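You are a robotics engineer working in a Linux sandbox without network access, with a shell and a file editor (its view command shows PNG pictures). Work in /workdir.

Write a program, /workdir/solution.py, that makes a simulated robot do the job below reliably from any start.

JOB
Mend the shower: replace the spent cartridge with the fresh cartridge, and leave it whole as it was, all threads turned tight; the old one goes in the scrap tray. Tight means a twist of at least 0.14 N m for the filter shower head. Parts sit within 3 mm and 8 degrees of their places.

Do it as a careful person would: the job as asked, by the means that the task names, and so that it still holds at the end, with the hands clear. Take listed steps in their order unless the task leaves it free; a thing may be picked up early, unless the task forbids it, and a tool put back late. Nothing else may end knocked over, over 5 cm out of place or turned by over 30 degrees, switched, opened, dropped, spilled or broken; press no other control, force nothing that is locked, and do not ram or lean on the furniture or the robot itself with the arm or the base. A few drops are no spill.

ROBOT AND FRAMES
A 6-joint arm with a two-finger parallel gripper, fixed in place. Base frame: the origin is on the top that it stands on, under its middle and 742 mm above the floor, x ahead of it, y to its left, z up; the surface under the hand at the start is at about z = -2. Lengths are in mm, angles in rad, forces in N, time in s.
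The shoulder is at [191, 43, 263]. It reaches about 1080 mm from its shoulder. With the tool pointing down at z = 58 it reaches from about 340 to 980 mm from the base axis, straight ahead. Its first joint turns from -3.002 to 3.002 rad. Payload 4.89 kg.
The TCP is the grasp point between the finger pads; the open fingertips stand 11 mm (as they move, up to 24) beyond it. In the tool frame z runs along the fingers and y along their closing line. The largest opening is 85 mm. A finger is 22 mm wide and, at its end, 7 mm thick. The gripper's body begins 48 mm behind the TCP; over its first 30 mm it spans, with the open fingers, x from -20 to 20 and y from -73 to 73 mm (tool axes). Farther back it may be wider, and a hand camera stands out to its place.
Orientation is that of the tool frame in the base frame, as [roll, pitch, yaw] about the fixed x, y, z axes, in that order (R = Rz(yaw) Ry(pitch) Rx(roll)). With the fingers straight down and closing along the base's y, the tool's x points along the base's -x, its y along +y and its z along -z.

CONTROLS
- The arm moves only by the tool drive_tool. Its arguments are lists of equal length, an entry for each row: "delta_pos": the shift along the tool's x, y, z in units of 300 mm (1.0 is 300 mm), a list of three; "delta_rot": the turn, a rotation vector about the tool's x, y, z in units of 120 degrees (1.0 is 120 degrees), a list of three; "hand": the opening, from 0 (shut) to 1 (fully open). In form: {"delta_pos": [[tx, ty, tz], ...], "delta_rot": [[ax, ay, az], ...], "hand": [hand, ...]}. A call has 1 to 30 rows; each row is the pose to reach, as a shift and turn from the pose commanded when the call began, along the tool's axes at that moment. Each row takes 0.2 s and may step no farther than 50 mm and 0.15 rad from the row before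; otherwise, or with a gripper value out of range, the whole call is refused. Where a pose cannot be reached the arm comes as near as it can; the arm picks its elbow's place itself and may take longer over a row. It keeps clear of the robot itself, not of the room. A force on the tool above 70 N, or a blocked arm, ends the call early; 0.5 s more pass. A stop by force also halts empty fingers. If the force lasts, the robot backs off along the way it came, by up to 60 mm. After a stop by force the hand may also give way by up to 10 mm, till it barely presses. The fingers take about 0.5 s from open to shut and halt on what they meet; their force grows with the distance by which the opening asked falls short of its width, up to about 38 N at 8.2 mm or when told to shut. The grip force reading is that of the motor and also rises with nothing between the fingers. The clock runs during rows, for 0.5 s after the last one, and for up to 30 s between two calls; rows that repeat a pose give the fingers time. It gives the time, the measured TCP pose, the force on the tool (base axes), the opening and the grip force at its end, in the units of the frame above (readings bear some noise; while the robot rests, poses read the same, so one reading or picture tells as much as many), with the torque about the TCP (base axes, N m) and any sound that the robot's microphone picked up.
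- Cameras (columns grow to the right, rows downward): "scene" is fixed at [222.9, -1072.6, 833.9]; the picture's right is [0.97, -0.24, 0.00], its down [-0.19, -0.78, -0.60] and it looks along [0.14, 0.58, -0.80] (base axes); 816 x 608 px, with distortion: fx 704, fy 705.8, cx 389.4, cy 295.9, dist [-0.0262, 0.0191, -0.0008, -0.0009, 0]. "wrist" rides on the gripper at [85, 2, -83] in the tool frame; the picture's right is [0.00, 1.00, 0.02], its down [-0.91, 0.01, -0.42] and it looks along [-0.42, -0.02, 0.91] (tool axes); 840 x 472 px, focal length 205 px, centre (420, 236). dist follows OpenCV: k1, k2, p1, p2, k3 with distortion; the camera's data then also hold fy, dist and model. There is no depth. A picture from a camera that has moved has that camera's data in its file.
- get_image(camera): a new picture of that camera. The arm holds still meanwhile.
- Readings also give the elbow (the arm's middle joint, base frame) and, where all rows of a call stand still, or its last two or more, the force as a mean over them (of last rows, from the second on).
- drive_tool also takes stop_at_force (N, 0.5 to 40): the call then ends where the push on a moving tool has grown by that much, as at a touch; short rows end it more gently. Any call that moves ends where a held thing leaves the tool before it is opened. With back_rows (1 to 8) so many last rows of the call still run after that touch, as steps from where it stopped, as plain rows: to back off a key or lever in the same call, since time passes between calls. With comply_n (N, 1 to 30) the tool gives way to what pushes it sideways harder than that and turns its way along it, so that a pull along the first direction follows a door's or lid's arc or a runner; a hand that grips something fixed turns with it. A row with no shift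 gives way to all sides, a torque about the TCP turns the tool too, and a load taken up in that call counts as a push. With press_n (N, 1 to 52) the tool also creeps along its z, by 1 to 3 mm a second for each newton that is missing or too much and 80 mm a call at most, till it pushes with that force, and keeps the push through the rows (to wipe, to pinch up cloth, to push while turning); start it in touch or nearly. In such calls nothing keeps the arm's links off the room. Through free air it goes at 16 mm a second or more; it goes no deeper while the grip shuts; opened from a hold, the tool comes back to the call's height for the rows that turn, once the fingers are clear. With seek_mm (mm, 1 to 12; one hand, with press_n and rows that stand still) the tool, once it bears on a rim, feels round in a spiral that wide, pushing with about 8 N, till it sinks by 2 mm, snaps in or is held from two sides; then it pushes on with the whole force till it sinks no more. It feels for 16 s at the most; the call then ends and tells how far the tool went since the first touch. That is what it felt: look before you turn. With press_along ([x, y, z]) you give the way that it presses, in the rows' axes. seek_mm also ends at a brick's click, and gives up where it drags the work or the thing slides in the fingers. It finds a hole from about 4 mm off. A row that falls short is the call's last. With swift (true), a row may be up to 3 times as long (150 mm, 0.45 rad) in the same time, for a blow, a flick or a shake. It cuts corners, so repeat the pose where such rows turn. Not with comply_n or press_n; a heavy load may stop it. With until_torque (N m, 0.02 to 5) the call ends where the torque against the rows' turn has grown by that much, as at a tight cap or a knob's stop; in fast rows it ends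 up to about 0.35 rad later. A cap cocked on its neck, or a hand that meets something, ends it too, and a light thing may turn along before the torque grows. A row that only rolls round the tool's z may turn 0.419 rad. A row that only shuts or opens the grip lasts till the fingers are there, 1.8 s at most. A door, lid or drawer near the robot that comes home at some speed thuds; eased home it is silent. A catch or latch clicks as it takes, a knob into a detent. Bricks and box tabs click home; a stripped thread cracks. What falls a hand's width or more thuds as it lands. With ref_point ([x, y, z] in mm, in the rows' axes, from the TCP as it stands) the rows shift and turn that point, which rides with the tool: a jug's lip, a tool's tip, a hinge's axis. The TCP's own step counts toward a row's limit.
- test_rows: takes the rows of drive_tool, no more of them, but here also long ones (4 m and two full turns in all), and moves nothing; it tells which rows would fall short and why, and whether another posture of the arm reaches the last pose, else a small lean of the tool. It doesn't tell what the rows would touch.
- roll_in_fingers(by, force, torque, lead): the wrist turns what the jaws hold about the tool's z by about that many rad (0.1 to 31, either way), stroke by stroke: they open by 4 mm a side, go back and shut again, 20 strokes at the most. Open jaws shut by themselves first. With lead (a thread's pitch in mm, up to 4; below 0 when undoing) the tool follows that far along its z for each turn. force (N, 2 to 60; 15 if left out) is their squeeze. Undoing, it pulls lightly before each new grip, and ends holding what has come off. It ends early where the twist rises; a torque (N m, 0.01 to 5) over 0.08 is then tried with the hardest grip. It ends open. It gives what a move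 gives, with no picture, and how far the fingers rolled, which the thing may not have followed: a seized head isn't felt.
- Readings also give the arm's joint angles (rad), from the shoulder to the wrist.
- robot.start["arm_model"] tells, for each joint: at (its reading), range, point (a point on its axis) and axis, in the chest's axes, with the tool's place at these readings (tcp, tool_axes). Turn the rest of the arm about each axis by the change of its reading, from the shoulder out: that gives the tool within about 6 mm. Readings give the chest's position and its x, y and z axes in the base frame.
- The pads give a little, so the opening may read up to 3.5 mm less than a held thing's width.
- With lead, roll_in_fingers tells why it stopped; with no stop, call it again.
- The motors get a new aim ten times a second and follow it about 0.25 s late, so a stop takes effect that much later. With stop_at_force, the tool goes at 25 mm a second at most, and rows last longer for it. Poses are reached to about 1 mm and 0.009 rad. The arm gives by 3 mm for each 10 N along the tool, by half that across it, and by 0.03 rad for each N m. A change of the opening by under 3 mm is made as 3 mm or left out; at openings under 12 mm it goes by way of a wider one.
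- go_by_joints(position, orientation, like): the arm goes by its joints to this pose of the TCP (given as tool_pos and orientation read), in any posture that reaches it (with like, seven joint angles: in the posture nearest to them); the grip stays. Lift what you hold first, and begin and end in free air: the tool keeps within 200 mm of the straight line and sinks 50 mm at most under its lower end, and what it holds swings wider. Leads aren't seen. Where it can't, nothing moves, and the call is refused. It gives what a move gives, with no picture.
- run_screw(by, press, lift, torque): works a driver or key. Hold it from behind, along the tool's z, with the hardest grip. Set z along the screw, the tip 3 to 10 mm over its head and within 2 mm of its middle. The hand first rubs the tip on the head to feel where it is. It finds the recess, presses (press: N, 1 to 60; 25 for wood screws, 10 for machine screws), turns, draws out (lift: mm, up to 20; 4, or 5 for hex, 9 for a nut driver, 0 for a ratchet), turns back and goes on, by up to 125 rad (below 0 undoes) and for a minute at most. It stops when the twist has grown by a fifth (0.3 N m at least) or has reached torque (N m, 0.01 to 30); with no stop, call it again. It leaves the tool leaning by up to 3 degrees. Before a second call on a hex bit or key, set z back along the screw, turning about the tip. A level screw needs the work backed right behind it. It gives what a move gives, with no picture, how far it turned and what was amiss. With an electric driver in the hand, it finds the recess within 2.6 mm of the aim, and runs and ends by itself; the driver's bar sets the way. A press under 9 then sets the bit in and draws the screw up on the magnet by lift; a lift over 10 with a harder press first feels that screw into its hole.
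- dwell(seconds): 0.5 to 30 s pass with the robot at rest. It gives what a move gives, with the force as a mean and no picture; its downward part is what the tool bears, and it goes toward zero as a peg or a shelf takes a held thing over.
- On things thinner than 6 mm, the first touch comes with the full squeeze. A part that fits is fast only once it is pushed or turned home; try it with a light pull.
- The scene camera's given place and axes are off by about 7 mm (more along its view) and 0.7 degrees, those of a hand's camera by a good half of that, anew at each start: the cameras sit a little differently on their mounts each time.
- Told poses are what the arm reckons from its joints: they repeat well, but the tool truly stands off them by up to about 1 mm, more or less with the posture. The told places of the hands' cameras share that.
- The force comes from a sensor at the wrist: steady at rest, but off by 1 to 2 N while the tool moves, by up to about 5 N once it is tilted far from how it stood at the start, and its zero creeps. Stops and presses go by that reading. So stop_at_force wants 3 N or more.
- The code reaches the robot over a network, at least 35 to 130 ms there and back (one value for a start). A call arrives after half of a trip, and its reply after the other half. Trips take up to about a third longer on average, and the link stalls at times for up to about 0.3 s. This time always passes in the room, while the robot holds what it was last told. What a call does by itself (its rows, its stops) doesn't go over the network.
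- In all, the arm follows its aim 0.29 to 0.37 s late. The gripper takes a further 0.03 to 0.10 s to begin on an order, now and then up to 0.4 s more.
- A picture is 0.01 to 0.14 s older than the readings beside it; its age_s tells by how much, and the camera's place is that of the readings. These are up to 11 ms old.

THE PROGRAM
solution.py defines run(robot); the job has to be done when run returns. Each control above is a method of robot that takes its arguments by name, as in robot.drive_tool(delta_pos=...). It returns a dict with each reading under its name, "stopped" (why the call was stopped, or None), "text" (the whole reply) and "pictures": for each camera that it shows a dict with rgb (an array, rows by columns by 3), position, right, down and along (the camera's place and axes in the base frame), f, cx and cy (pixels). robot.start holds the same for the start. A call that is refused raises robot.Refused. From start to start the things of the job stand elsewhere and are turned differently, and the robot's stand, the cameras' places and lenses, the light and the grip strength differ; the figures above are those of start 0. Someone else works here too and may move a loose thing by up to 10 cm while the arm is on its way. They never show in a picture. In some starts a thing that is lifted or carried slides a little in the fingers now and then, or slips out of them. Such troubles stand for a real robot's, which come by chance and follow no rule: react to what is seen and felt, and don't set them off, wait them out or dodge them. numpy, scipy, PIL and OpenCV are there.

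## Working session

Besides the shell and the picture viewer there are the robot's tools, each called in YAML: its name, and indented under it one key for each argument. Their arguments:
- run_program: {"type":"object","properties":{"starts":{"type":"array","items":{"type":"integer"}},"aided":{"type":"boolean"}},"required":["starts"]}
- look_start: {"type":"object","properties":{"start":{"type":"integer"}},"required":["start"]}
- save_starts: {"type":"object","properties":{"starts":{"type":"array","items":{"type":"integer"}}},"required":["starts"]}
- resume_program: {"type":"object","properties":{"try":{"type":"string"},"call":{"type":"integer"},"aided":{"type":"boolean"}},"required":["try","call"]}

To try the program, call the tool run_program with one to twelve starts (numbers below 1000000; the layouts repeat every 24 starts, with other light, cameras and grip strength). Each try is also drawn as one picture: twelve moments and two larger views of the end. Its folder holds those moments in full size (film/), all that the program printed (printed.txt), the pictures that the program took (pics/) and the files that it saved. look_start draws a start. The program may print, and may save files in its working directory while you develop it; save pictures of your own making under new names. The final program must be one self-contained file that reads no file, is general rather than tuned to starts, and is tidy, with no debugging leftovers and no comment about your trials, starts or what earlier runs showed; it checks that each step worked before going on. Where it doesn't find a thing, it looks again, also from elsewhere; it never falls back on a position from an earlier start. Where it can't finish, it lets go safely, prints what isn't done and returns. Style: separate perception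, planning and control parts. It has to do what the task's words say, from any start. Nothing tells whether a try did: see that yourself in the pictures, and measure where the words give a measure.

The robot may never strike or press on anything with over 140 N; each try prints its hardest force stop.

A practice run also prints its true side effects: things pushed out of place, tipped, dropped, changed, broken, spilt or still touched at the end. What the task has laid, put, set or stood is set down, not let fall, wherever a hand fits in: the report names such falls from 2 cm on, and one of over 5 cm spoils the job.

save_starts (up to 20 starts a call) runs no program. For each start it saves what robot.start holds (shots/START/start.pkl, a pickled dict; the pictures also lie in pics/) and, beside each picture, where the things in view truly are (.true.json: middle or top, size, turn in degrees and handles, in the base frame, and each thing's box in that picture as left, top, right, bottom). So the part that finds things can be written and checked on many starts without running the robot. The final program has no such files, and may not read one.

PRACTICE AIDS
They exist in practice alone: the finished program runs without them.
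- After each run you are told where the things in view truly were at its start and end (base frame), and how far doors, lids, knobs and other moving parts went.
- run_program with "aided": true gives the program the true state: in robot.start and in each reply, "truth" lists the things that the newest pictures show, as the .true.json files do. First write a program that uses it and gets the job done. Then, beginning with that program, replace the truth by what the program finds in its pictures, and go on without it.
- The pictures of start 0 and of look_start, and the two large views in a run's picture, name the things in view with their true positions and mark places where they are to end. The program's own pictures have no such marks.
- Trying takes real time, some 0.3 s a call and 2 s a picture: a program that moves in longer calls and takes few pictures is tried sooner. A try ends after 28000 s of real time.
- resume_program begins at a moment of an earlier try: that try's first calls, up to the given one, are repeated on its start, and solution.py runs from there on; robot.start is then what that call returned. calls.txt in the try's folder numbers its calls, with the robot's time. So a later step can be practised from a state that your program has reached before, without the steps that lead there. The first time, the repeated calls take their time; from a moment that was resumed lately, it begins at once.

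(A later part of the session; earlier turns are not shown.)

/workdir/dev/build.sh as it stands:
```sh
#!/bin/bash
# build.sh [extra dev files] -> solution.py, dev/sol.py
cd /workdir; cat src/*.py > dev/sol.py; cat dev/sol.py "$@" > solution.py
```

```bash
cd /workdir && cat src/55_plan.py src/70_arm.py
```

```text
@dataclass(frozen=True)
class Grip:
    """How a part is held: at which level on it, how far beyond the TCP, and with which openings."""
    level: float
    depth: float
    width: float
    spare: float
    squeeze: float


GRIPS = {FRESH: Grip(74.0, 16.0, 22.4, 20.0, 22.0), SPENT: Grip(74.0, 16.0, 22.4, 20.0, 22.0),
         CAP: Grip(6.5, 19.5, 23.5, 18.0, 3.0), HEAD: Grip(82.2, 5.0, 67.5, 20.0, 67.0)}


@dataclass(frozen=True)
class Load:
    """A part in the fingers; hold is its pose in the tool frame."""
    shape: Shape
    hold: Pose

    @staticmethod
    def taken(shape, part, tool):
        """The load that a part becomes when the fingers shut on it and centre it."""
        seen = tool.inverse() @ part
        contact = seen.apply(GRIPS[shape].level * UP)
        hold = seen.turned(turn_onto(seen.axis, unit(seen.axis * [1, 0, 1])), contact).shifted(-contact * [0, 1, 0])
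        if shape.round:
            hold = Pose(hold.p, turn([0.0, np.arctan2(hold.axis[0], hold.axis[2]), 0.0]))
        return Load(shape, hold)

    def tool_for(self, part):
        return part @ self.hold.inverse()

    @property
    def lean(self):
        """The tool's lean, as in pointing_down, when the part is upright."""
        return float(np.arctan2(-self.hold.axis[0], -self.hold.axis[2]))


def hand_points(opening):
    """Points on the fingers, the gripper's body and its fittings, in the tool frame."""
    tip, inner = finger_reach(opening), opening / 2
    layers = [((-11, 0, 11), (inner, inner + 7), tip), ((-11, 11), (inner + 12,), tip - 18),
              ((-16, 16), (inner, inner + 26), tip - 38), ((-20, 20), (0, 25, 50, 52 + inner / 2), -48),
              ((-40, 0, 40), (0, 35), -78), ((-70, -50), (0, 22), -80), ((68, 85, 102), (0, 27), -70),
              ((115,), (0, 27), -95), ((-70, -45, 0, 45), (0, 45), -130)]
    return np.array([(x, side * y, z) for xs, ys, z in layers for x in xs for y in ys for side in (-1, 1)])


class Planner:
    """Chooses grips, places and ways that the arm reaches and that keep clear of the scene."""

    YAWS = np.radians(np.arange(0, 360, 15))

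    def __init__(self, kinematics, scene):
        self.kinematics, self.scene, self.bench = kinematics, scene, scene.bench

    def open_for(self, shape):
        return min(FULL_OPENING, GRIPS[shape].width * self.scene.scale + GRIPS[shape].spare)

    def tops(self, points, margin, stray=0.0, without=None):
        """The height of what stands under each point, grown by margin; tall things may be off by stray."""
        scene, bench = self.scene, self.bench
        along, beyond, _ = bench.leaflet.inverse().apply(points).T
        to_handle = apart(points, scene.handle) - margin - stray
        plate_depth, tray_depth = bench.plate.depth_of(points), bench.tray.depth_of(points)
        by_leaflet = (np.abs(along) < LEAFLET_WIDTH / 2 + 40 + margin) & (beyond < 300)
        by_clutter = (bench.room(points) < margin + 3) & (np.maximum(plate_depth, tray_depth) < -margin - 9)
        things = [(by_clutter, CLUTTER_LEVEL),
                  (np.abs(tray_depth - 3) < 6 + margin, TRAY_RIM_LEVEL),
                  (plate_depth > -margin, PLATE_LEVEL - 1.5),
                  (to_handle < 42, CLAMP_LEVEL),
                  (to_handle < 19, MOUTH_LEVEL * scene.scale),
                  (by_leaflet & (beyond > 15 - margin), np.minimum(2 * (beyond + margin - 15), LEAFLET_HEIGHT))]
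        tops = bench.ground(points)[:, 2]
        for covered, level in things:
            tops = np.where(covered, np.maximum(tops, bench.level + level + margin), tops)
        for shape, pose in scene.parts.items():
            if shape is not without:
                skin = scene.skin(shape, pose)
                near = cdist(points[:, :2], skin[:, :2]) < 5 + margin + stray
                tops = np.maximum(tops, np.where(near, skin[:, 2] + margin, -np.inf).max(axis=1))
        return tops

    def _points(self, tool, joints, opening, load=None):
        points = [tool.apply(hand_points(opening)), self.kinematics.underside(joints)]
        return np.vstack(points + ([self.scene.skin(load.shape, tool @ load.hold)] if load else []))

    def safe_height(self, tool, opening, load=None):
        """The TCP's lowest height over this place at which all is well clear, should things have been moved."""
        points = self._points(tool, self.kinematics.solve(tool)[0], opening, load)
        tops = np.maximum(self.tops(points, 20.0, NUDGE_REACH), self.bench.level + CLUTTER_LEVEL + 10)
        return tool.p[2] + (tops - points[:, 2]).max()

    def route(self, start, goal, opening, load):
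        """The corners of a way up, across and down."""
        z = max(start.p[2], goal.p[2])
        for _ in range(2):
            corners = [pose.raised(z - pose.p[2]) for pose in (start, goal)]
            way = corners[:1] + self.kinematics.path(*corners, 25.0)
            z = max(z, *(self.safe_height(pose, opening, load) for pose in way))
        return [pose.raised(z - pose.p[2]) for pose in (start, goal)] + [goal]

    def _best(self, options, opening, wrist, without=None):
        """Of (tool pose, cost, result), the result whose pose is in reach, clear and least crowded; or None."""
        best, least = None, np.inf
        for tool, cost, result in options:
            if cost >= least:
                continue
            joints, reached = self.kinematics.solve(tool)
            points = self._points(tool, joints, opening)
            if not reached or np.any(points[:, 2] < self.tops(points, 1.0, without=without)):
                continue
            cost += abs(joints[-1] - wrist) + sum(np.sum(points[:, 2] < self.tops(points, margin, without=without))
                                                  for margin in (6.0, 15.0, 30.0))
            if cost < least and self.kinematics.reaches(tool.raised(self.bench.level + 270 - tool.p[2])):
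                best, least = result, cost
        return best

    def viewpoints(self, shape, part, wrist):
        """Two poses over a part from which the camera sees it from different sides."""
        place = at_height(middle_of(shape, part).p, self.scene.skin(shape, part)[:, 2].max() + 40)
        easy = self.kinematics.easy_yaw(place)
        place = self.kinematics.within_reach(Pose(at_height(place, self.bench.level + 280), pointing_down(easy))).p * [1, 1, 0] + place * UP
        rolls = np.arange(-2.7, 2.8, 0.45)
        poses = [Pose(place, pointing_down(easy - roll)) for roll in rolls]
        lifts = np.maximum([self.safe_height(pose, FULL_OPENING) - place[2] for pose in poses], 0)
        sights = [np.linspace(middle_of(shape, part).p, pose.apply([82.0, 0.0, -80.0]), 12)[2:] for pose in poses]
        hidden = [np.sum(sight[:, 2] < self.tops(sight, 6.0, without=shape)) for sight in sights]
        costs = lifts / 20 + 3 * np.array(hidden) + 0.5 * np.abs(rolls - wrist)
        i = int(np.argmin(costs[:-3] + costs[3:]))
        pair = sorted((i, i + 3), key=lambda j: abs(rolls[j] - wrist))
        return [poses[j].raised(lifts[i:i + 4].max()) for j in pair]

    def lookouts(self, near):
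        """Poses from which the camera covers the mat, the nearest first."""
        mat = self.bench.mat
        places = [near] + sorted((mat.centre + along * heading(mat.yaw) for along in (-240, -80, 80, 240)),
                                 key=lambda place: apart(place, near))
        for place, roll in product(places, (-1.6, 1.6)):
            place = at_height(place, self.bench.level + 170)
            pose = Pose(place, pointing_down(self.kinematics.easy_yaw(place) + roll))
            pose = self.kinematics.within_reach(pose.raised(110)).raised(-110)
            yield pose.raised(max(0.0, self.safe_height(pose, FULL_OPENING) - place[2]))

    def grip(self, shape, part, wrist, misfit):
        """The tool's pose to take a part; misfit(load) tells how badly a hold suits what comes next."""
        scene, grip = self.scene, GRIPS[shape]
        contact = part.apply(scene.scale * grip.level * UP)
        floor = scene.over_handle(MOUTH_LEVEL + 2).p[2] if scene.on_handle(part) else -np.inf
        floor = max(floor, scene.skin(shape, part)[:, 2].min()) + 2
        side = middle_of(shape, part).yaw
        yaws = self.YAWS if shape.round and abs(part.axis[2]) > 0.9 else (side, side + np.pi)
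        options = []
        for lean, yaw in product(np.radians([0, -12, 12, -25, 25, -37, 37, -46, -55]), yaws):
            tool = Pose(contact, pointing_down(yaw, lean)) @ upright(-grip.depth * UP)
            tips = tool.apply([[x, 0.0, finger_reach(grip.width)] for x in (-11, 11)])
            tool = tool.raised(max(0.0, floor - tips[:, 2].min()))
            options.append((tool, misfit(Load.taken(shape, part, tool)), tool))
        tool = self._best(sorted(options, key=lambda option: option[1]), self.open_for(shape), wrist, shape)
        if tool is None:
            raise Trouble(f"the hand cannot get at the {shape.name}")
        return tool

    def parking(self, load, wrist, shunned):
        """A pose for the load on bare mat, as upright as the hold allows and with room all round."""
        scene, bench = self.scene, self.bench
        spots = bench.ground(bench.grid[::4, ::4].reshape(-1, 3))
        spots = spots[(bench.mat.depth_of(spots) > 35) & (bench.room(spots) > 35)]
        spots = spots[np.abs(apart(spots, self.kinematics.base) - 615) < 275]
        others = [scene.handle] + [middle_of(*item).p for item in scene.parts.items()] + shunned
        radius = apart(spots, self.kinematics.base)
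        merit = (2 * np.minimum(bench.room(spots), 60) + np.minimum(cdist(spots[:, :2], np.array(others)[:, :2]).min(axis=1), 140)
                 + 0.5 * np.minimum(bench.mat.depth_of(spots), 80) - 0.15 * apart(spots, scene.handle)
                 + 0.5 * np.minimum(-bench.leaflet.inverse().apply(spots)[:, 1], 130)
                 - 0.5 * np.abs(radius - np.clip(radius, 420, 810)))
        order = np.argsort(-merit)[:120:4]
        for tilt in (0.0, 0.45, np.pi / 2) if load.shape is CAP else (0.0,):
            for i in order:
                poses = [load.shape.resting(spots[i], scene.scale, yaw, tilt) for yaw in self.YAWS]
                pose = self._best([(load.tool_for(pose), self._awkwardness(load, pose), pose) for pose in poses],
                                  self.open_for(load.shape), wrist)
                if pose is not None:
                    return pose
        raise Trouble(f"there is no room to put the {load.shape.name} down")

    def _awkwardness(self, load, pose):
        """A cost for parking a part so that it cannot be taken from both of its sides."""
        if load.shape.round:
            return 0.0
        return 20.0 * abs(abs(wrap(pose.yaw - self.kinematics.easy_yaw(pose.p + 100 * UP), np.pi)) - 0.75)

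    def unwieldiness(self, load, yaw):
        """A cost for a hold that leaves the wrist little room to screw the load on from this yaw."""
        if load.shape.round:
            return 0.0
        joints, reached = self.kinematics.solve(load.tool_for(upright(self.scene.seat(load.shape).p, yaw)))
        return 20.0 * (joints[-1] > 1.5) if reached else 100.0

    def onto_handle(self, load, yaws, wrist):
        """The load's seated pose, at the one of these yaws that suits the hand best; or None."""
        seats = [upright(self.scene.seat(load.shape).p, yaw) for yaw in yaws]
        return self._best([(load.tool_for(seat), 0.0, seat) for seat in seats], self.open_for(load.shape), wrist)

    def in_tray(self, load, wrist):
        """A pose for the load in the tray: lying, with its gripped end just off the floor, else standing."""
        tray = self.bench.tray
        middle = at_height(tray.centre, self.bench.level + TRAY_FLOOR_LEVEL)
        for tilt in (np.radians(82) * np.sign(load.lean), 0.0):
            options = []
            for inward, footward, yaw in product((0, 15, 30), (0, 10) if tilt else (0,), tray.yaw + self.YAWS):
                pose = load.shape.resting(middle - inward * self.kinematics.outward(middle), self.scene.scale, yaw, tilt)
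                pose = pose.shifted(-footward * at_height(pose.axis, 0.0))
                gap = tray.depth_of(self.scene.skin(load.shape, pose)).min()
                if gap > 14:
                    options.append((load.tool_for(pose), 30.0 - min(gap, 30.0), pose))
            pose = self._best(options, self.open_for(load.shape), wrist)
            if pose is not None:
                return pose
        raise Trouble("the hand cannot get into the scrap tray")


# ======================================================================================
# Control
# ======================================================================================

class Arm:
    """Moves in the base frame, on top of the robot's rows in the tool frame."""

    def __init__(self, robot):
        self.robot = robot
        self.kinematics = Kinematics(robot.start)
        self.asked_opening = FULL_OPENING
        self._note(robot.start)

    def _note(self, reply):
        self.pose = Pose(np.array(reply["tool_pos"], float),
                         Rotation.from_euler("xyz", reply["orientation"]).as_matrix())
        self.wrist = float(reply["joint angles"][-1])
        self.twist = float(reply["wrist_torque"][2])
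        self.opening = float(reply["opening"])
        self.stopped = reply["stopped"]

    def picture(self, camera="wrist"):
        return View(self.robot.get_image(camera=camera)["pictures"][camera], self.pose)

    def _rows(self, shifts, turns, **options):
        try:
            reply = self.robot.drive_tool(delta_pos=(np.asarray(shifts, float) / 300).tolist(),
                                          delta_rot=(np.asarray(turns, float) / np.radians(120)).tolist(),
                                          hand=[self.asked_opening / FULL_OPENING] * len(shifts), **options)
        except self.robot.Refused as refusal:
            raise Trouble(f"a move was refused ({refusal})") from refusal
        self._note(reply)
        if any(key.startswith("out of reach") for key in reply):
            raise Trouble("a move fell short")

    def rest(self, rows=2, **options):
        self._rows(np.zeros((rows, 3)), np.zeros((rows, 3)), **options)

    def set_opening(self, opening):
        opening = float(np.clip(opening, 0, FULL_OPENING))
        if opening != self.asked_opening:
            self.asked_opening = opening
            self.rest(3)

    def roll(self, angle, advance=0.0, step=0.4, **options):
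        """Turn about the tool's z while going along it by advance."""
        share = np.linspace(0, 1, int(abs(angle) / step) + 2)[1:, None]
        self._rows(share * advance * UP, share * angle * UP, **options)

    def _follow(self, poses, **options):
        """Go through the poses; tells whether the tool was stopped on the way."""
        origin = self.pose
        for first in range(0, len(poses), 21):
            rows = [origin.inverse() @ pose for pose in poses[first:first + 21]]
            self._rows([row.p for row in rows], [rotvec_of(row.R) for row in rows], **options)
            if self.stopped:
                return True
            origin = origin @ rows[-1]
        return False

    def move(self, *corners, step=40.0):
        """A move through free air."""
        poses, last = [], self.pose
        for corner in corners:
            poses += self.kinematics.path(last, corner, step) + [corner]
            last = corner
        if self._follow(poses + [last]):
            raise Trouble(f"a move was cut short ({self.stopped})")

    def settle(self, goal, point=np.zeros(3)):
        """A short move through free air, corrected till a point that rides with the tool is in place."""
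        for _ in range(3):
            miss = self.pose.apply(point) - goal.apply(point)
            if np.linalg.norm(miss * [1, 1, 0.5]) < 0.55 and np.linalg.norm(rotvec_of(goal.R.T @ self.pose.R)) < 0.012:
                break
            self.move(goal, step=20.0)

    def feel(self, goal, force=4.0, step=1.2):
        """A slow move that ends at a touch; tells whether there was one."""
        return self._follow(self.kinematics.path(self.pose, goal, step), stop_at_force=force)
```

```bash
cd /workdir && cat src/75_hands.py src/90_job.py
```

```text
class Handler:
    """Looks for parts, picks them up, carries them and sets them down."""

    def __init__(self, arm):
        self.arm = arm
        self.load = None
        self.correction = self.scene = self.planner = None

    def look(self):
        """A view from the wrist, with gripper and load masked; notes how the load sits in the fingers."""
        view = self.arm.picture().mount(self.correction, self.arm.opening)
        if self.load is not None:
            self.load = replace(self.load, hold=self.scene.in_hand(self.load.shape, self.load.hold, view))
            view.hide(self.scene.skin(self.load.shape, view.tool @ self.load.hold))
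        return view

    def look_from(self, pose):
        self.travel(pose)
        return self.look()

    def _pictures_from(self, poses):
        views = []
        for pose in poses:
            self.arm.move(pose)
            views.append(self.arm.picture())
        return views

    def _find_mat(self):
        arm, kinematics = self.arm, self.arm.kinematics
        start = arm.pose
        mat = guess_mat(arm.picture("scene"))
        for swing in (0.0, -0.4, 0.4, -0.8, 0.8):
            pose = start.turned(turn(swing * UP), kinematics.base).raised(60)
            if mat is None and kinematics.reaches(pose):
                mat = guess_mat(self._pictures_from([pose])[0])
        if mat is None:
            raise Trouble("the mat with the shower is not seen")
        over = at_height(mat.centre, max(start.p[2], mat.centre[2] + SURVEY_LEVEL))
        for roll in (0.0, 1.2, -1.2):
            pose = kinematics.within_reach(Pose(over, pointing_down(kinematics.easy_yaw(over) + roll)))
            closer = guess_mat(self._pictures_from([pose])[0])
            if closer is not None:
                return closer
        return mat

    def survey(self):
        """Calibrate the wrist camera and map the bench."""
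        kinematics = self.arm.kinematics
        rough = self._find_mat()
        views = self._pictures_from(kinematics.survey_poses(rough))
        self.correction, points = calibrate(views)
        bench = Bench([view.mount(self.correction, FULL_OPENING) for view in views], points, rough)
        views += self._pictures_from(kinematics.poses_round(at_height(bench.plate.centre, bench.level + CLOSE_LEVEL)))
        self.correction, points = calibrate(views)
        bench = Bench([view.mount(self.correction, FULL_OPENING) for view in views], points, bench.mat)
        self.scene = Scene(bench, views[-4:])
        self.planner = Planner(kinematics, self.scene)
        sightings = (self.scene.search(FRESH, [view], bench.mat.centre, bench.mat.length / 2) for view in views[::-1])
        fresh = next(filter(None, sightings), None)
        self.scene.parts[FRESH] = fresh.pose if fresh else self._hunt(FRESH, bench.mat.centre)

    def travel(self, goal):
        self.arm.move(*self.planner.route(self.arm.pose, goal, self.arm.opening, self.load))

    def _look_round(self, place):
        poses = self.arm.kinematics.poses_round(at_height(place, self.scene.bench.level + CLOSE_LEVEL))
        return [self.look_from(pose) for pose in poses]

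    def locate_tray(self):
        bench = self.scene.bench
        bench.tray = bench.find_tray(self._look_round(bench.tray.centre))

    def locate_clamp(self):
        bench = self.scene.bench
        for _ in range(2):
            before = bench.plate.centre
            views = self._look_round(before)
            bench.plate = bench.find_plate(views)
            if apart(before, bench.plate.centre) < 15:
                break
        self.scene.find_handle(views)

    def _hunt(self, shape, near):
        for pose in self.planner.lookouts(near):
            part = self.scene.find(shape, [self.look_from(pose)], upright(self.scene.bench.ground(pose.p)), 250)
            if part is not None:
                return part
        raise Trouble(f"the {shape.name} is not seen anywhere")

    def locate(self, shape):
        """Measure a part from close by and from two sides; if it is gone, look for it from elsewhere."""
        scene = self.scene
        self.arm.set_opening(FULL_OPENING)
        for attempt in range(5):
            expected = scene.parts[shape]
            views = [self.look_from(pose) for pose in self.planner.viewpoints(shape, expected, self.arm.wrist)]
            part = scene.find(shape, views, expected, 1.3 * NUDGE_REACH)
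            if part is None and scene.on_handle(expected) and attempt == 0:
                self.locate_clamp()
                continue
            scene.parts[shape] = part or self._hunt(shape, expected.p)
            if part is not None and apart(part.p, expected.p) < 30:
                if scene.on_handle(part):
                    scene.handle = at_height(part.p, scene.bench.level)
                return part
        raise Trouble(f"the {shape.name} is not seen clearly")

    def pick(self, shape, misfit):
        """Grip a part that has just been located."""
        self.reach_round(shape, self.planner.grip(shape, self.scene.parts[shape], self.arm.wrist, misfit))
        self.clasp(shape)
        self.load = Load.taken(shape, self.scene.parts.pop(shape), self.arm.pose)

    def reach_round(self, shape, tool):
        """Bring the open fingers down round a part, after a last look that it is still there."""
        arm, scene = self.arm, self.scene
        part = scene.parts[shape]
        hover = tool.raised(scene.skin(shape, part)[:, 2].max() + 34 - tool.p[2])
        self.travel(hover.raised(15))
        arm.set_opening(self.planner.open_for(shape))
        arm.move(hover)
        seen = scene.confirm(shape, part, [self.look()])
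        if seen is None or apart(seen.pose.p, part.p) > 3:
            raise Trouble(f"the {shape.name} is no longer where it was")
        if arm.feel(tool, force=8.0, step=5.0):
            raise Trouble(f"the fingers met something on their way round the {shape.name}")
        arm.settle(tool)

    def clasp(self, shape):
        width = GRIPS[shape].width * self.scene.scale
        self.arm.set_opening(width - GRIPS[shape].squeeze)
        if abs(self.arm.opening - width) > 2.0:
            self.arm.rest()
        if abs(self.arm.opening - width) > 2.0:
            raise Trouble(f"the fingers did not shut on the {shape.name}")

    def lift(self, by):
        if self.arm.feel(self.arm.pose.raised(by), force=25.0, step=5.0):
            raise Trouble(f"the {self.load.shape.name} did not come along ({self.arm.stopped})")

    def carry_over(self, target, gap):
        """Bring the load over a pose, with room to spare should it have slid; returns the view there."""
        return self.look_from(self.load.tool_for(target.raised(gap + 16)))

    def lower(self, target, gap, beyond=6.0, step=1.2):
        """From gap over a pose, lower the load by feel; returns how far over it the load came to bear, or None."""
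        self.arm.settle(self.load.tool_for(target.raised(gap)), self.load.hold.p)
        if self.arm.feel(self.arm.pose.raised(-gap - beyond), step=step):
            return self.height_over(target)
        return None

    def height_over(self, target):
        return (self.arm.pose @ self.load.hold).p[2] - target.p[2]

    def release(self, resting):
        """Let the load go, to come to rest at this pose, and draw the fingers off it."""
        shape, self.load = self.load.shape, None
        self.scene.parts[shape] = resting
        self.arm.set_opening(self.planner.open_for(shape))
        self.arm.move(self.arm.pose.raised(self.scene.skin(shape, resting)[:, 2].max() + 50 - self.arm.pose.p[2]), step=15.0)

    def set_down(self, target):
        if self.lower(target, 8.0, beyond=18.0) is None:
            raise Trouble(f"the {self.load.shape.name} found nothing to stand on")
        shape, middle = self.load.shape, middle_of(self.load.shape, target)
        tilt = min(shape.rests, key=lambda rest: abs(rest - target.tilt))
        self.release(shape.resting(at_height(middle.p, self.scene.skin(shape, target)[:, 2].min()),
                                   self.scene.scale, middle.yaw, tilt))

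    def park(self):
        """Set the load down on a spot of the mat that is seen to be bare."""
        shunned = []
        for _ in range(4):
            target = self.planner.parking(self.load, self.arm.wrist, shunned)
            if self.scene.bench.is_bare(target.p, 35.0, self.carry_over(target, 95.0)):
                return self.set_down(target)
            shunned.append(target.p)
        raise Trouble(f"no bare spot is seen for the {self.load.shape.name}")

    def recover(self):
        """After a mishap: note whether the load is still held, and rise into free air."""
        arm = self.arm
        arm.rest()
        if self.load and arm.opening < GRIPS[self.load.shape].width * self.scene.scale - 2.0:
            self.scene.parts[self.load.shape] = upright(self.scene.bench.ground((arm.pose @ self.load.hold).p))
            self.load = None
        if self.load is None:
            arm.set_opening(max(arm.opening + 10, 45.0))
        rise = self.planner.safe_height(arm.pose, arm.opening, self.load) - arm.pose.p[2]
        if rise > 0:
            arm.feel(arm.pose.raised(rise), force=15.0, step=5.0)


# ======================================================================================
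# The job
# ======================================================================================

class Repair:
    """The steps of the repair. Each is repeated till a look or a feel shows that it is done."""

    def __init__(self, arm):
        self.arm = arm
        self.hands = Handler(arm)
        self.scene = None
        self.undone = 0.0
        self.thread_yaw = None

    def survey(self):
        self.hands.survey()
        self.scene = self.hands.scene
        self.thread_yaw = self.scene.parts[HEAD].yaw
        return True

    def _grip_mounted_head(self, way):
        """Grip the head on the handle from the side that leaves the wrist most room to turn that way."""
        arm, kinematics, scene = self.arm, self.arm.kinematics, self.scene
        head = upright(at_height(scene.handle, scene.parts[HEAD].p[2]), scene.parts[HEAD].yaw)
        place = head.apply((GRIPS[HEAD].level * scene.scale + GRIPS[HEAD].depth) * UP)
        sides = filter(kinematics.reaches, (Pose(place, pointing_down(head.yaw + flip)) for flip in (0, np.pi)))
        tool = min(sides, key=lambda side: way * kinematics.solve(side)[0][-1], default=None)
        if tool is None:
            raise Trouble("the head is out of the arm's reach")
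        arm.set_opening(FULL_OPENING)
        if np.linalg.norm(arm.pose.p - place) < 8 and arm.pose.tilt > np.pi - 0.03:
            arm.roll(kinematics.solve(tool)[0][-1] - kinematics.solve(arm.pose)[0][-1])
            arm.settle(tool)
        else:
            self.hands.reach_round(HEAD, tool)
        self.hands.clasp(HEAD)
        return Load.taken(HEAD, head, arm.pose)

    def _room_to_turn(self, way):
        return self.arm.kinematics.limits[-1, 1] - 0.03 - way * self.arm.wrist

    def unscrew_head(self):
        """Undo the head with a light pull, at last in short steps, to learn at which yaw its thread begins."""
        arm, scene = self.arm, self.scene
        self.hands.locate(HEAD)
        load, risen = self._grip_mounted_head(-1), 0.0
        while risen < 4.0:
            if self.undone > MOST_UNDOING:
                raise Trouble("the head does not come off")
            if self._room_to_turn(-1) < 0.14:
                if not arm.feel(arm.pose.raised(7), force=6.0):
                    break
                load, risen = self._grip_mounted_head(-1), 0.0
            angle = np.clip(LEAST_UNDOING - self.undone, 0.14, self._room_to_turn(-1))
            expected = arm.pose.p[2] + angle * THREAD_PITCH / (2 * np.pi)
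            arm.roll(-angle, step=min(0.25, 0.6 * angle), press_n=4, press_along=[0, 0, -1])
            self.undone += angle
            scene.parts[HEAD] = arm.pose @ load.hold
            risen = risen + arm.pose.p[2] - expected if arm.pose.p[2] > expected + 0.3 else 0.0
            if not risen:
                self.thread_yaw = scene.parts[HEAD].yaw
        del scene.parts[HEAD]
        scene.parts.update({CAP: scene.seat(CAP), SPENT: scene.seat(SPENT)})
        self.hands.load = load
        return True

    def _put_aside(self, shape):
        hands = self.hands
        if hands.load is None:
            if not self.scene.on_handle(hands.locate(shape)):
                return True
            hands.pick(shape, lambda load: 100 * abs(load.lean))
        if self.scene.on_handle(self.arm.pose @ hands.load.hold):
            hands.lift(max(5.0, -hands.height_over(self.scene.over_handle(148.0))))
        hands.park()
        return False

    def put_head_aside(self):
        return self._put_aside(HEAD)

    def put_cap_aside(self):
        return self._put_aside(CAP)

    def scrap_spent_cartridge(self):
        hands, scene, bench = self.hands, self.scene, self.scene.bench
        if hands.load is None:
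            part = hands.locate(SPENT)
            if bench.tray.depth_of(scene.skin(SPENT, part)).min() > 0:
                return True
            hands.pick(SPENT, lambda load: 100 * abs(load.lean - np.radians(37)))
            if scene.on_handle(part):
                hands.lift(-hands.height_over(scene.over_handle(MOUTH_LEVEL + 8)))
        target = hands.planner.in_tray(hands.load, self.arm.wrist)
        if bench.tray_has_moved(hands.carry_over(target, 85.0)):
            hands.locate_tray()
            target = hands.planner.in_tray(hands.load, self.arm.wrist)
            hands.carry_over(target, 40.0)
        hands.set_down(target)
        return False

    def _is_seated(self, shape):
        if self.hands.load is not None:
            return False
        part = self.hands.locate(shape)
        return self.scene.on_handle(part) and abs(part.p[2] - self.scene.seat(shape).p[2]) < 4

    def _bring_to_handle(self, shape, yaws, gap):
        """Carry a located part to gap over its seat, and return its seated pose.

        If the hand can't seat it in the hold that it got, it is stood on the mat instead.
        """
        hands, planner = self.hands, self.hands.planner
        if hands.load is None:
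            hands.pick(shape, lambda load: 200 * abs(load.lean) + planner.unwieldiness(load, yaws[0]))
            hands.lift(10.0)
        seat = planner.onto_handle(hands.load, yaws, self.arm.wrist)
        if seat is None:
            hands.park()
        elif self.scene.handle_has_moved([hands.carry_over(seat, gap)]):
            hands.locate_clamp()
            seat = Pose(self.scene.seat(shape).p, seat.R)
            hands.carry_over(seat, gap)
        return seat

    def insert_fresh_cartridge(self):
        arm, hands, scene = self.arm, self.hands, self.scene
        if self._is_seated(FRESH):
            return True
        depth = scene.scale * (MOUTH_LEVEL - SEAT_LEVELS[FRESH])
        seat = self._bring_to_handle(FRESH, Planner.YAWS, depth + 6)
        if seat is not None:
            if hands.lower(seat.raised(depth), 6.0, beyond=10.0) is not None:
                arm.rest(press_n=5, seek_mm=4)
            if not arm.feel(arm.pose.raised(7 - hands.height_over(seat)), force=10.0, step=4.0):
                arm.feel(arm.pose.raised(-12))
            if abs(hands.height_over(seat)) > 15:
                raise Trouble("the fresh cartridge did not go into the handle")
            hands.release(seat)
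        return False

    def refit_cap(self):
        hands = self.hands
        if self._is_seated(CAP):
            return True
        seat = self._bring_to_handle(CAP, Planner.YAWS, 11.0)
        if seat is not None:
            height = hands.lower(seat, 11.0)
            if height is not None and height > 3:
                self.arm.rest(press_n=4, seek_mm=3)
            if hands.height_over(seat) > 3:
                raise Trouble("the sieve cap did not go onto the cartridge")
            hands.release(seat)
        return False

    def screw_head_on(self):
        arm, hands, scene = self.arm, self.hands, self.scene
        if hands.load is None and scene.on_handle(hands.locate(HEAD)):
            return self._drive_home(self._grip_mounted_head(1))
        seat = self._bring_to_handle(HEAD, [self.thread_yaw + THREAD_LEAD_IN], 47.0)
        if seat is None:
            return False
        start = seat.raised(9.0)
        height = hands.lower(start, 38.0, beyond=8.0, step=1.6)
        if height is not None and height > 5:
            arm.rest(press_n=5, seek_mm=4)
        if height is None or hands.height_over(start) > 5:
            raise Trouble("the head did not come to sit on its thread")
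        if abs(hands.load.lean) > 0.025:
            hands.release(start)
            return False
        load, hands.load = hands.load, None
        return self._drive_home(load)

    def _drive_home(self, load):
        """Turn the head on: briskly nearly as far as it was undone, then slowly, and in small steps once it binds."""
        arm, scene = self.arm, self.scene
        binding = 0
        for _ in range(150):
            scene.parts[HEAD] = arm.pose @ load.hold
            room = self._room_to_turn(1)
            if room < 0.1:
                load = self._grip_mounted_head(1)
            elif binding:
                arm.roll(0.018)
                binding -= 1
                if arm.twist > HOME_TWIST:
                    arm.rest()
                    if arm.twist > 1.5 * TIGHT_TWIST:
                        break
            else:
                angle, step = (min(room, self.undone - 1.2), 0.2) if self.undone > 1.4 else (room, 0.06)
                before = arm.wrist
                arm.roll(min(angle, 28 * step), step=step, press_n=5, until_torque=0.12)
                self.undone -= arm.wrist - before
                binding = 40 * bool(arm.stopped)
        else:
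            raise Trouble("the head does not come tight")
        arm.set_opening(FULL_OPENING)
        arm.move(arm.pose.raised(70), step=15.0)
        if not self._is_seated(HEAD):
            raise Trouble("the head came tight short of its seat")
        return True

    def _carry_out(self, step):
        mishaps = 0
        for _ in range(14):
            try:
                if step():
                    return
            except Trouble as trouble:
                mishaps += 1
                if mishaps > 5:
                    raise
                print(f"Trying again: {trouble}.")
                if self.scene is not None:
                    self.hands.recover()
        raise Trouble("it did not work out")

    def _withdraw(self):
        """Put down whatever is held, and rise clear of the bench."""
        if self.scene is None:
            return
        try:
            self.hands.recover()
            if self.hands.load is not None:
                self.hands.park()
            self.arm.move(self.arm.pose.raised(self.scene.bench.level + SURVEY_LEVEL + 30 - self.arm.pose.p[2]))
        except Trouble as trouble:
            print(f"The hand could not withdraw: {trouble}.")

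    def run(self):
        steps = [self.survey, self.unscrew_head, self.put_head_aside, self.put_cap_aside, self.scrap_spent_cartridge,
                 self.insert_fresh_cartridge, self.refit_cap, self.screw_head_on]
        for done, step in enumerate(steps):
            try:
                self._carry_out(step)
            except Trouble as trouble:
                undone = ", ".join(step.__name__.replace("_", " ") for step in steps[done:])
                print(f"Stopped because {trouble}. Not done: {undone}.")
                break
        else:
            print("The shower is mended.")
        self._withdraw()


def run(robot):
    Repair(Arm(robot)).run()
```

```bash
cd /workdir && cat dev/ts.py dev/common.py dev/drop.py dev/rec.py; diff dev/src_v1/40_scene.py src/40_scene.py | grep '^<' | cut -c3- | head -90; ls runs | tr '\n' ' '
```

```text
# search test: ts.py runprefix... ; one case per distinct resting place
from common import *; from sol import *
import os,time
N={'filter shower head':HEAD,'sieve cap':CAP,'spent cartridge':SPENT,'fresh cartridge':FRESH}
ims=[]; ok=bad=0; t0=time.time(); E=[]
for f in sorted(os.listdir('cache')):
    run=f[:-4]
    if not any(run.startswith(a) for a in sys.argv[1:]): continue
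    s=cached(run).scene; R=[r for r in pickle.load(open(f'../runs/{run}/rec.pkl','rb')) if 'locate' in r['tag'] or 'hunt' in r['tag']]; done=[]
    for r,q in zip(R,R[1:]):
        if r['opening']<80 or apart(r['p'],q['p'])>5 or q['n']-r['n']>3: continue
        T={t['name']:t for t in r['truth']+q['truth']}
        for n,sh in N.items():
            t=T.get(n)
            if not t or apart(t['centre'],r['p'])>110 or apart(t['centre'],s.handle)<5 or any(n==m and apart(c,t['centre'])<8 for m,c in done): continue
            done.append((n,t['centre'])); V=list(rec2(run,r['n'],q['n']).values())
            s.parts={N[m]:upright([*u['centre'][:2],u['foot_top_z'][0]],np.radians(u['yaw']-90)) for m,u in T.items() if m in N and u['tilt']<4}
            seen=s.search(sh,V,at_height(r['p'],s.bench.level+20),160)
            e=seen and seen.pose.apply(s.scale*(58.2 if sh is HEAD else sh.height/2)*UP)-t['centre']; good=seen and np.linalg.norm(e)<3.5 and abs(np.degrees(seen.pose.tilt)-t['tilt'])<5 and (t['tilt']>1 or seen.pose.tilt<0.01)
            ok+=bool(good); bad+=not good
            if good: E.append((np.linalg.norm(e),seen.support))
            else:
                print(run,r['n'],sh.name,'tilt',t['tilt'],seen and f'{e} {np.degrees(seen.pose.tilt):.0f} sup {seen.support:.2f}')
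                v=V[0]; p=v.project(np.array(t['centre'])); h=(30 if sh is CAP else 95)*v.focal[0]/np.linalg.norm(v.camera.p-t['centre']); ims.append(overlay(v,[(sh,seen)] if seen else [],180,0,[p-h,p+h]))
                v.rgb=np.repeat((255*s._unexplained(v,sh)[sh.marks[-1]]).astype(np.uint8)[...,None],3,2); ims.append(overlay(v,[],180,0,[p-h,p+h]))
print('ok',ok,'bad',bad,(time.time()-t0)/(ok+bad),np.percentile(E,[0,10,50,90,100],axis=0).T)
if ims: sheet(ims[:24],6)
import pickle,json,numpy as np,cv2,glob,sys
np.set_printoptions(precision=2, suppress=True, linewidth=200)
def load(s): return pickle.load(open(f'/workdir/shots/{s}/start.pkl','rb'))
def truth(s):
    T={}
    for k in (s%24,s%24+24,s):
      for c in('scene','wrist'):
        try:
            for t in json.load(open(f'/workdir/shots/{k}/pics/000_{c}.true.json'))['things']: T[t['name']]=t
        except FileNotFoundError: pass
    return T
def rec(run):
    from sol import View,Pose
    R=pickle.load(open(glob.glob(f'/workdir/runs/{run}/rec.pkl')[0],'rb')); V=[]
    for r in R:
        v=View(r['pic'],Pose(r['p'],r['R'])); v.tag=r['tag']; v.truth={t['name']:t for t in r['truth'] or []}; v.opening=r['opening']; V.append(v)
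    return V
def png(f,corr):
    from sol import View
    d=json.load(open(f[:-4]+'.json')); d['rgb']=cv2.imread(f)[...,::-1].copy(); v=View(d); v.camera=v.told@corr; return v
def overlay(v,items,size=320,pad=10,box=None):
    pts=[v.project(s.pose.apply(s.scale*sh.edges(s.pose.inverse().apply(v.camera.p)/s.scale)[0])) for sh,s in items]
    a=np.vstack(pts) if box is None else np.array(box); c=(a.min(0)+a.max(0))/2; h=min(300,(a.max(0)-a.min(0)).max()/2+pad); k=size/(2*h)
    M=np.array([[k,0,size/2-k*c[0]],[0,k,size/2-k*c[1]]]); im=cv2.warpAffine(v.rgb[...,::-1],M,(size,size),flags=cv2.INTER_CUBIC)
    im=cv2.convertScaleAbs(im,alpha=min(2.5,235/max(1,np.percentile(im,99))))
    for P,col in zip(pts,[(255,0,255),(0,255,0),(0,255,255),(255,255,0)]):
        for p,u in zip(P,v.unhidden(P)):
            if u and np.abs(p).max()<1e4: cv2.circle(im,tuple(np.round(M@[*p,1]).astype(int).tolist()),1,col,-1)
    return im
def sheet(ims,cols,out='/workdir/dev/a.png'):
    ims=list(ims)
    while len(ims)%cols: ims.append(ims[0]*0)
    cv2.imwrite(out,np.vstack([np.hstack(ims[i:i+cols]) for i in range(0,len(ims),cols)]))
def rec2(run,lo=0,hi=1e9):
    """views of a run recorded with the light rec.py, keyed by call number"""
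    from sol import View,Pose
    d=glob.glob(f'/workdir/runs/{run}')[-1]; R=pickle.load(open(d+'/rec.pkl','rb')); st=pickle.load(open(d+'/state.pkl','rb'))
    files=sorted(glob.glob(d+'/pics/*.png'))[2:]; V={}
    for r,f in zip(R,files):
        if not lo<=r['n']<=hi: continue
        pic=dict(r['pic']); pic['rgb']=cv2.imread(f)[...,::-1].copy()
        v=View(pic,Pose(r['p'],r['R'])); v.tag=r['tag']; v.truth={t['name']:t for t in r['truth'] or []}; v.opening=r['opening']; v.file=f; v.cam=r['cam']
        if st and r['cam']=='wrist': v.mount(Pose(*st['corr']),r['opening'])
        V[r['n']]=v
    return V
def world(run):
    """(planner, views) rebuilt from a run's survey"""
    import sol,os,re
    from sol import Bench,Scene,Planner,Kinematics,calibrate,guess_mat,FRESH
    V=rec2(run,0,40); n=int(re.search(r'start(\d+)',run).group(1))
    sv=[v for v in V.values() if v.tag.endswith('survey/_pictures_from')][:12]
    rough=guess_mat([v for v in V.values() if '_find_mat' in v.tag][-1])
    corr,pts=calibrate(sv); b=Bench([v.mount(corr,85) for v in sv],pts,rough); b=Bench(sv,pts,b.mat)
    s=Scene(b,sv[-4:]); pass
    s.parts[FRESH]=next(filter(None,(s.search(FRESH,[v],b.mat.centre,b.mat.length/2) for v in sv[::-1]))).pose
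    return Planner(Kinematics(load(n%24)),s),V
def cached(run):
    import os,sol
    f=f'/workdir/dev/cache/{run}.pkl'; os.makedirs('/workdir/dev/cache',exist_ok=True)
    if not os.path.exists(f):
        P,_=world(run); P.scene.parts={k.name:v for k,v in P.scene.parts.items()}; pickle.dump(P,open(f,'wb'))
    P=pickle.load(open(f,'rb')); S={s.name:s for s in (sol.HEAD,sol.FRESH)}; P.scene.parts={S[k]:v for k,v in P.scene.parts.items()}
    P.kinematics=sol.Kinematics(load(int(run.split('start')[1])%24)); return P
def scatter(x,y,cols,label,W=360,H=260):
    im=np.full((H,W,3),255,np.uint8); fx=lambda v:int(35+(v-x.min())/np.ptp(x)*(W-45)); fy=lambda v:int(H-20-(v-y.min())/np.ptp(y)*(H-35))
    for t in np.linspace(0,1,6):
        a,b=x.min()+t*np.ptp(x),y.min()+t*np.ptp(y); cv2.line(im,(fx(a),0),(fx(a),H),(225,)*3); cv2.line(im,(0,fy(b)),(W,fy(b)),(225,)*3)
        cv2.putText(im,'%.3g'%a,(fx(a)-18,H-4),0,.33,0); cv2.putText(im,'%.3g'%b,(0,fy(b)),0,.33,0)
    for a,b,c in zip(x,y,cols): cv2.circle(im,(fx(a),fy(b)),2,[(0,170,0),(0,170,255),(0,0,255),(255,0,0)][int(c)],-1)
    cv2.putText(im,label,(40,10),0,.45,0); return im

# ---- dev: injected drops ----
_D={}; _travel0=Handler.travel
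def _travel(self,goal):
    if 'rng' not in _D:
        _D['rng']=np.random.default_rng(int(abs(self.arm.robot.start['tool_pos'][0])*10)); _D['n']={}
        _D['plan']=[_PLANS[i] for i in _D['rng'].permutation(len(_PLANS))[:_COUNT]]
    step=[f.function for f in _insp.stack(0) if f.function in _D['plan']]
    if self.load is None or not step: return _travel0(self,goal)
    _D['plan'].remove(step[0]); a=self.arm; poses=[]; last=a.pose
    for c in self.planner.route(a.pose,goal,a.opening,self.load)[:2]: poses+=a.kinematics.path(last,c,40.)+[c]; last=c
    k=_D['rng'].integers(min(3,len(poses)-1),min(len(poses),18)); rows=[a.pose.inverse()@p for p in (poses+[last]*3)[:k+3]]
    h=a.asked_opening/85
    a._note(a.robot.drive_tool(delta_pos=[(r.p/300).tolist() for r in rows],delta_rot=[(rotvec_of(r.R)/np.radians(120)).tolist() for r in rows],hand=[h]*k+[min(1,(a.opening+9)/85)]*2+[h]))
    raise Trouble('injected drop in '+step[0])
Handler.travel=_travel
_PLANS='put_head_aside put_cap_aside scrap_spent_cartridge insert_fresh_cartridge'.split(); _COUNT=4


# ---- dev tracing ----
import pickle as _pk, inspect as _insp, time as _time, traceback as _tb
np.set_printoptions(precision=1, suppress=True, linewidth=200)
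_REC=[]; _T={}; _ST={'t':0,'arm':None,'n':0}
_NAMES={'shower head':'head','sieve cap':'cap','spent cartridge':'spent','fresh cartridge':'fresh'}
def _tr(shape):
    for k,t in _T.items():
        if _NAMES[shape.name] in k and 'goal' not in k: return t
def _err(shape,pose,s):
    t=_tr(shape)
    if not t or pose is None: return ''
    c=pose.apply(s*(shape.height/2 if shape is not HEAD else 58.2)*UP)
    return f"err {c-t['centre']} tilt {np.degrees(pose.tilt):.0f}/{t['tilt']}"+(f" dyaw {np.degrees(wrap(pose.yaw+np.pi/2-np.radians(t['yaw']))):.1f}" if shape is HEAD else '')
_F=open('trace.txt','w'); _print=print
def _log(*a): _print(f"[{_ST['n']} {_ST['t']:.0f}s]",*a,file=_F,flush=True)
def print(*a): _print(f"[{_ST['n']}]",*a); _log('PRINT',*a)
_note0=Arm._note
def _note(self,r):
    _note0(self,r); _ST['t']=r.get('time_s',0); _ST['arm']=self; self.reply=r; _ST['n']+=1
    _T.update({t['name']:t for t in r.get('truth') or []})
    if r['stopped'] and 'asked' not in r['stopped']: _log('STOP',r['stopped'],r['tool_pos'],r['wrist_force'],r['opening'])
    ex={k:v for k,v in r.items() if k not in ('stopped','text','time_s','tool_pos','orientation','wrist_force','wrist_torque','opening','gripper_force','joint angles','elbow','chest position','chest axes','pictures','arm_model','truth') and 'mean' not in k and 'joints allow' not in k and 'stopped in' not in k}
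    if ex: _log('   extra',ex)
Arm._note=_note
def _picture(self,camera='wrist',tag=None):
    reply = self.robot.get_image(camera=camera); _ST['n']+=1
    tag=tag or '/'.join(f.function for f in _insp.stack(0)[1:5][::-1] if f.function[0]!='<' and f.function!='w')
    _T.update({t['name']:t for t in reply.get('truth') or []})
    pic=dict(reply['pictures'][camera]); pic['rgb']=None
    _REC.append(dict(pic=pic,p=self.pose.p,R=self.pose.R,cam=camera,tag=tag,opening=self.opening,truth=reply.get('truth'),t=_ST['t'],n=_ST['n']-1))
    return View(reply["pictures"][camera], self.pose)
Arm.picture=_picture
def _wrap(cls,name,after):
    f=getattr(cls,name)
    def w(self,*a,**k):
        r=f(self,*a,**k)
        try: after(self,r,*a,**k)
        except Exception: _tb.print_exc(file=__import__('sys').stdout)
        return r
    w.__name__=name; setattr(cls,name,w)
def _sv(h,r):
    s=h.scene; k=_T.get('clamped shower handle'); _ST['h']=h
    _log('survey scale %.3f'%s.scale,'handle',s.handle,'corr',h.correction.p,*(['err',s.handle-at_height(k['centre'],k['foot_top_z'][0]),k['size'],'plate yaw',k['yaw'],round(np.degrees(wrap(s.bench.plate.yaw-np.radians(k['yaw']),np.pi)),1),'head',_err(HEAD,s.parts[HEAD],s.scale)] if k else []))
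    _ST['state']=dict(corr=(h.correction.p,h.correction.R))
_wrap(Handler,'survey',_sv)
_wrap(Scene,'find',lambda s,r,shape,views,e,reach:_log('  find',shape.name,len(views),None if r is None else f"{r.p} moved {r.p-e.p} tilt {np.degrees(r.tilt):.0f} sup {getattr(s.confirm(shape,r,views),'support',0):.2f}",_err(shape,r or e,s.scale)))
_wrap(Handler,'pick',lambda h,r,shape,m:_log(' picked',shape.name,'op %.1f/%.1f'%(h.arm.opening,GRIPS[shape].width*h.scene.scale),h.arm.reply['gripper_force'],'lean %.0f'%np.degrees(h.load.lean),h.load.hold.p,_err(shape,h.arm.pose@h.load.hold,h.scene.scale)))
_wrap(Scene,'in_hand',lambda s,r,shape,hold,v:r is not hold and _log('  SLID',shape.name,r.p-hold.p,_err(shape,v.tool@r,s.scale),'before',_err(shape,v.tool@hold,s.scale)))
_wrap(Handler,'lower',lambda h,r,target,*a,**k:_log('  lower',h.load.shape.name,r and round(r,1),(h.arm.pose@h.load.hold).p-target.p,h.arm.reply['wrist_force'],_err(h.load.shape,h.arm.pose@h.load.hold,h.scene.scale)))
_wrap(Bench,'is_bare',lambda s,r,*a:r or _log('  NOT BARE'))
_wrap(Bench,'tray_has_moved',lambda s,r,*a:r and print('TRAY MOVED'))
_wrap(Scene,'handle_has_moved',lambda s,r,*a:r and print('HANDLE MOVED'))
_TW=[]
_wrap(Arm,'roll',lambda a,r,angle,*x,**k:a.asked_opening<60 and _TW.append(f"{a.pose.p[2]%100:.1f}" if -0.15<angle<0 else f"{angle:.1f}:{a.twist}{'!' if a.stopped else ''}" if abs(angle)>0.05 else str(a.twist)))
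def _step(n):
    def after(j,r):
        if r: _log('DONE',n,*_TW,*(['thread yaw %.0f undone %.1f'%(np.degrees(wrap(j.thread_yaw+np.pi/2)),j.undone)] if n=='unscrew_head' else [])); _TW.clear()
    _wrap(Repair,n,after)
for _n in 'unscrew_head put_head_aside put_cap_aside scrap_spent_cartridge insert_fresh_cartridge refit_cap screw_head_on'.split(): _step(_n)
_run=run
def run(robot):
    t0=_time.time(); c0=_time.process_time()
    try: _run(robot)
    finally:
        _pk.dump(_REC,open('rec.pkl','wb')); _pk.dump(_ST.get('state'),open('state.pkl','wb')); _log('real %.0f cpu %.0f'%(_time.time()-t0,_time.process_time()-c0),*_TW)
        h,k=_T.get('filter shower head'),_T.get('clamped shower handle')
        if h and k: _log('END yaw off',(h['yaw']-k['yaw']+90)%180-90)
def resting_slack(shape, pose):
    """The doubt in the pose of a part at rest, in the frame of middle_of."""
    lying = abs(pose.axis[2]) < 0.9
    return [4, 4, 1.5, 0.1 * (lying and not shape.round), 0.05 * lying, 0.2 * (lying or not shape.round), 0]


        yaw = max(yaws, key=lambda y: sum(self.likeness(view, HEAD, upright(foot, y + flip))[0]
        return apart(pose.p, self.handle) < 6 and pose.tilt < 0.2
    def likeness(self, view, shape, pose, shifts=np.zeros((1, 3))):
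        """For each shift of the pose: how well the colours fit the shape, and end where it ends."""
            if len(points) < 4:
                return np.full(len(shifts), 0.5)
            pixels = view.project(pose.apply(self.scale * points) + shifts[:, None])
            return sample(view.colour(colour, self.bench.tone), pixels).mean(axis=1)
        return main * (0.4 + 0.6 * np.prod(lesser, axis=0)) - 0.6 * share(shape.halo(eye), shape.marks[-1])
    def confirm(self, shape, guess, views):
        """The sighting of a part that rests at or close to a guessed pose, or None."""
            shape = shape.sunk_by(MOUTH_LEVEL - SEAT_LEVELS[shape] + 2)
        seen = fit_edges(shape, Sighting(guess, self.scale), views, resting_slack(shape, guess), middle_of(shape, guess))
        colours = np.mean([self.likeness(view, shape, seen.pose)[0] for view in views])
        return replace(seen, support=seen.support + 0.5 * colours) if seen.support > 0.5 and colours > 0.2 else None
    def search(self, shape, views, centre, reach, tilts=(0.0,)):
        """The best sighting of a part that rests at one of these tilts within reach of centre, or None."""
        tile = level_grid(np.zeros(3), 18, 3.0).reshape(-1, 3)
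        places = bench.ground(level_grid(centre, 36 * np.ceil(reach / 36), 36.0).reshape(-1, 3))
        places = places[bench.mat.depth_of(places) > (-150 if any(tilts) else -30)]
        places = places[bench.leaflet.inverse().apply(places)[:, 1] < 45]
        guesses = []
        for view, tilt, place in product(views, tilts, places):
            middle = middle_of(shape, shape.resting(place, self.scale, 0.0, tilt)).p
            if sample(view.colour(shape.marks[-1], bench.tone), view.project(middle + tile)).sum() < 3:
                continue
            for yaw in np.linspace(0, 2 * np.pi, 1 if shape.round and abs(np.sin(tilt)) < 0.1 else 20, endpoint=False):
                pose = shape.resting(place, self.scale, yaw, tilt)
                scores = self.likeness(view, shape, pose, tile)
                if scores.max() > 0.2:
                    guesses.append((scores.max(), pose.shifted(tile[scores.argmax()])))
        guesses.sort(key=lambda guess: -guess[0])
        sightings = filter(None, (self.confirm(shape, pose, views) for _, pose in guesses[:10]))
        return max(sightings, key=lambda seen: seen.support, default=None)

    def find(self, shape, views, expected, reach):
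        """A part's pose: where it is expected, on its seat, or standing or lying within reach; or None."""
        seen = (self.confirm(shape, expected, views)
                or self.search(shape, views, expected.p, reach)
                or self.confirm(shape, self.seat(shape), views)
                or self.search(shape, views, expected.p, reach, shape.rests[1:]))
003_start0 004_start0 005_start0 006_start0 007_start0 008_start0 009_start0 010_start0 011_start0 011_start11 011_start15 011_start2 011_start20 011_start3 012_start3 013_start24 014_start0 015_start1 015_start10 015_start11 015_start13 015_start2 015_start3 015_start4 015_start5 015_start6 015_start7 015_start8 015_start9 016_start8 017_start8 018_start13 019_start8 020_start6 021_start12 021_start17 021_start18 021_start35 022_start14 022_start16 022_start19 022_start21 022_start22 022_start23 022_start35 022_start44 
```

```bash
cd /workdir && dev/build.sh && cd dev && timeout 550 python ts.py 021 022
```

```text
021_start12 161 shower head tilt 0 None
021_start17 137 shower head tilt 0 None
021_start17 162 sieve cap tilt 0 [ 96.83 -73.96  21.9 ] 86 sup 1.00
021_start17 184 spent cartridge tilt 0 [-0.37  0.64 -5.86] 180 sup 1.29
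021_start18 136 shower head tilt 93 None
021_start18 162 sieve cap tilt 0 [111.93 105.68  14.18] 77 sup 0.74
021_start18 193 fresh cartridge tilt 0 [ 0.17 -0.5   2.41] 180 sup 0.97
022_start14 128 shower head tilt 108 None
022_start14 149 sieve cap tilt 180 [ 1.09 -0.13  1.71] 164 sup 1.22
022_start14 314 fresh cartridge tilt 90 None
022_start16 101 shower head tilt 93 [4.05 0.41 9.95] 75 sup 0.91
022_start19 108 shower head tilt 93 [1.13 0.53 5.91] 83 sup 1.15
022_start19 186 fresh cartridge tilt 0 [ 1.15 -0.21  6.61] 0 sup 0.88
022_start21 177 shower head tilt 125 None
022_start21 271 fresh cartridge tilt 0 [-0.25 -0.14  3.79] 180 sup 0.95
022_start22 112 shower head tilt 80 None
022_start23 139 shower head tilt 84 [-0.3  -7.2   0.65] 84 sup 0.93
022_start35 151 spent cartridge tilt 31 [-1.84 -2.21 -4.84] 149 sup 1.23
022_start44 143 shower head tilt 93 [ 0.58 -0.11  9.11] 92 sup 1.01
022_start44 234 fresh cartridge tilt 0 [-0.21 -0.88  3.97] 180 sup 0.98
ok 24 bad 20 4.244147799231789 [[0.27 0.4  0.78 1.31 1.97]
 [0.98 1.16 1.31 1.38 1.45]]
```

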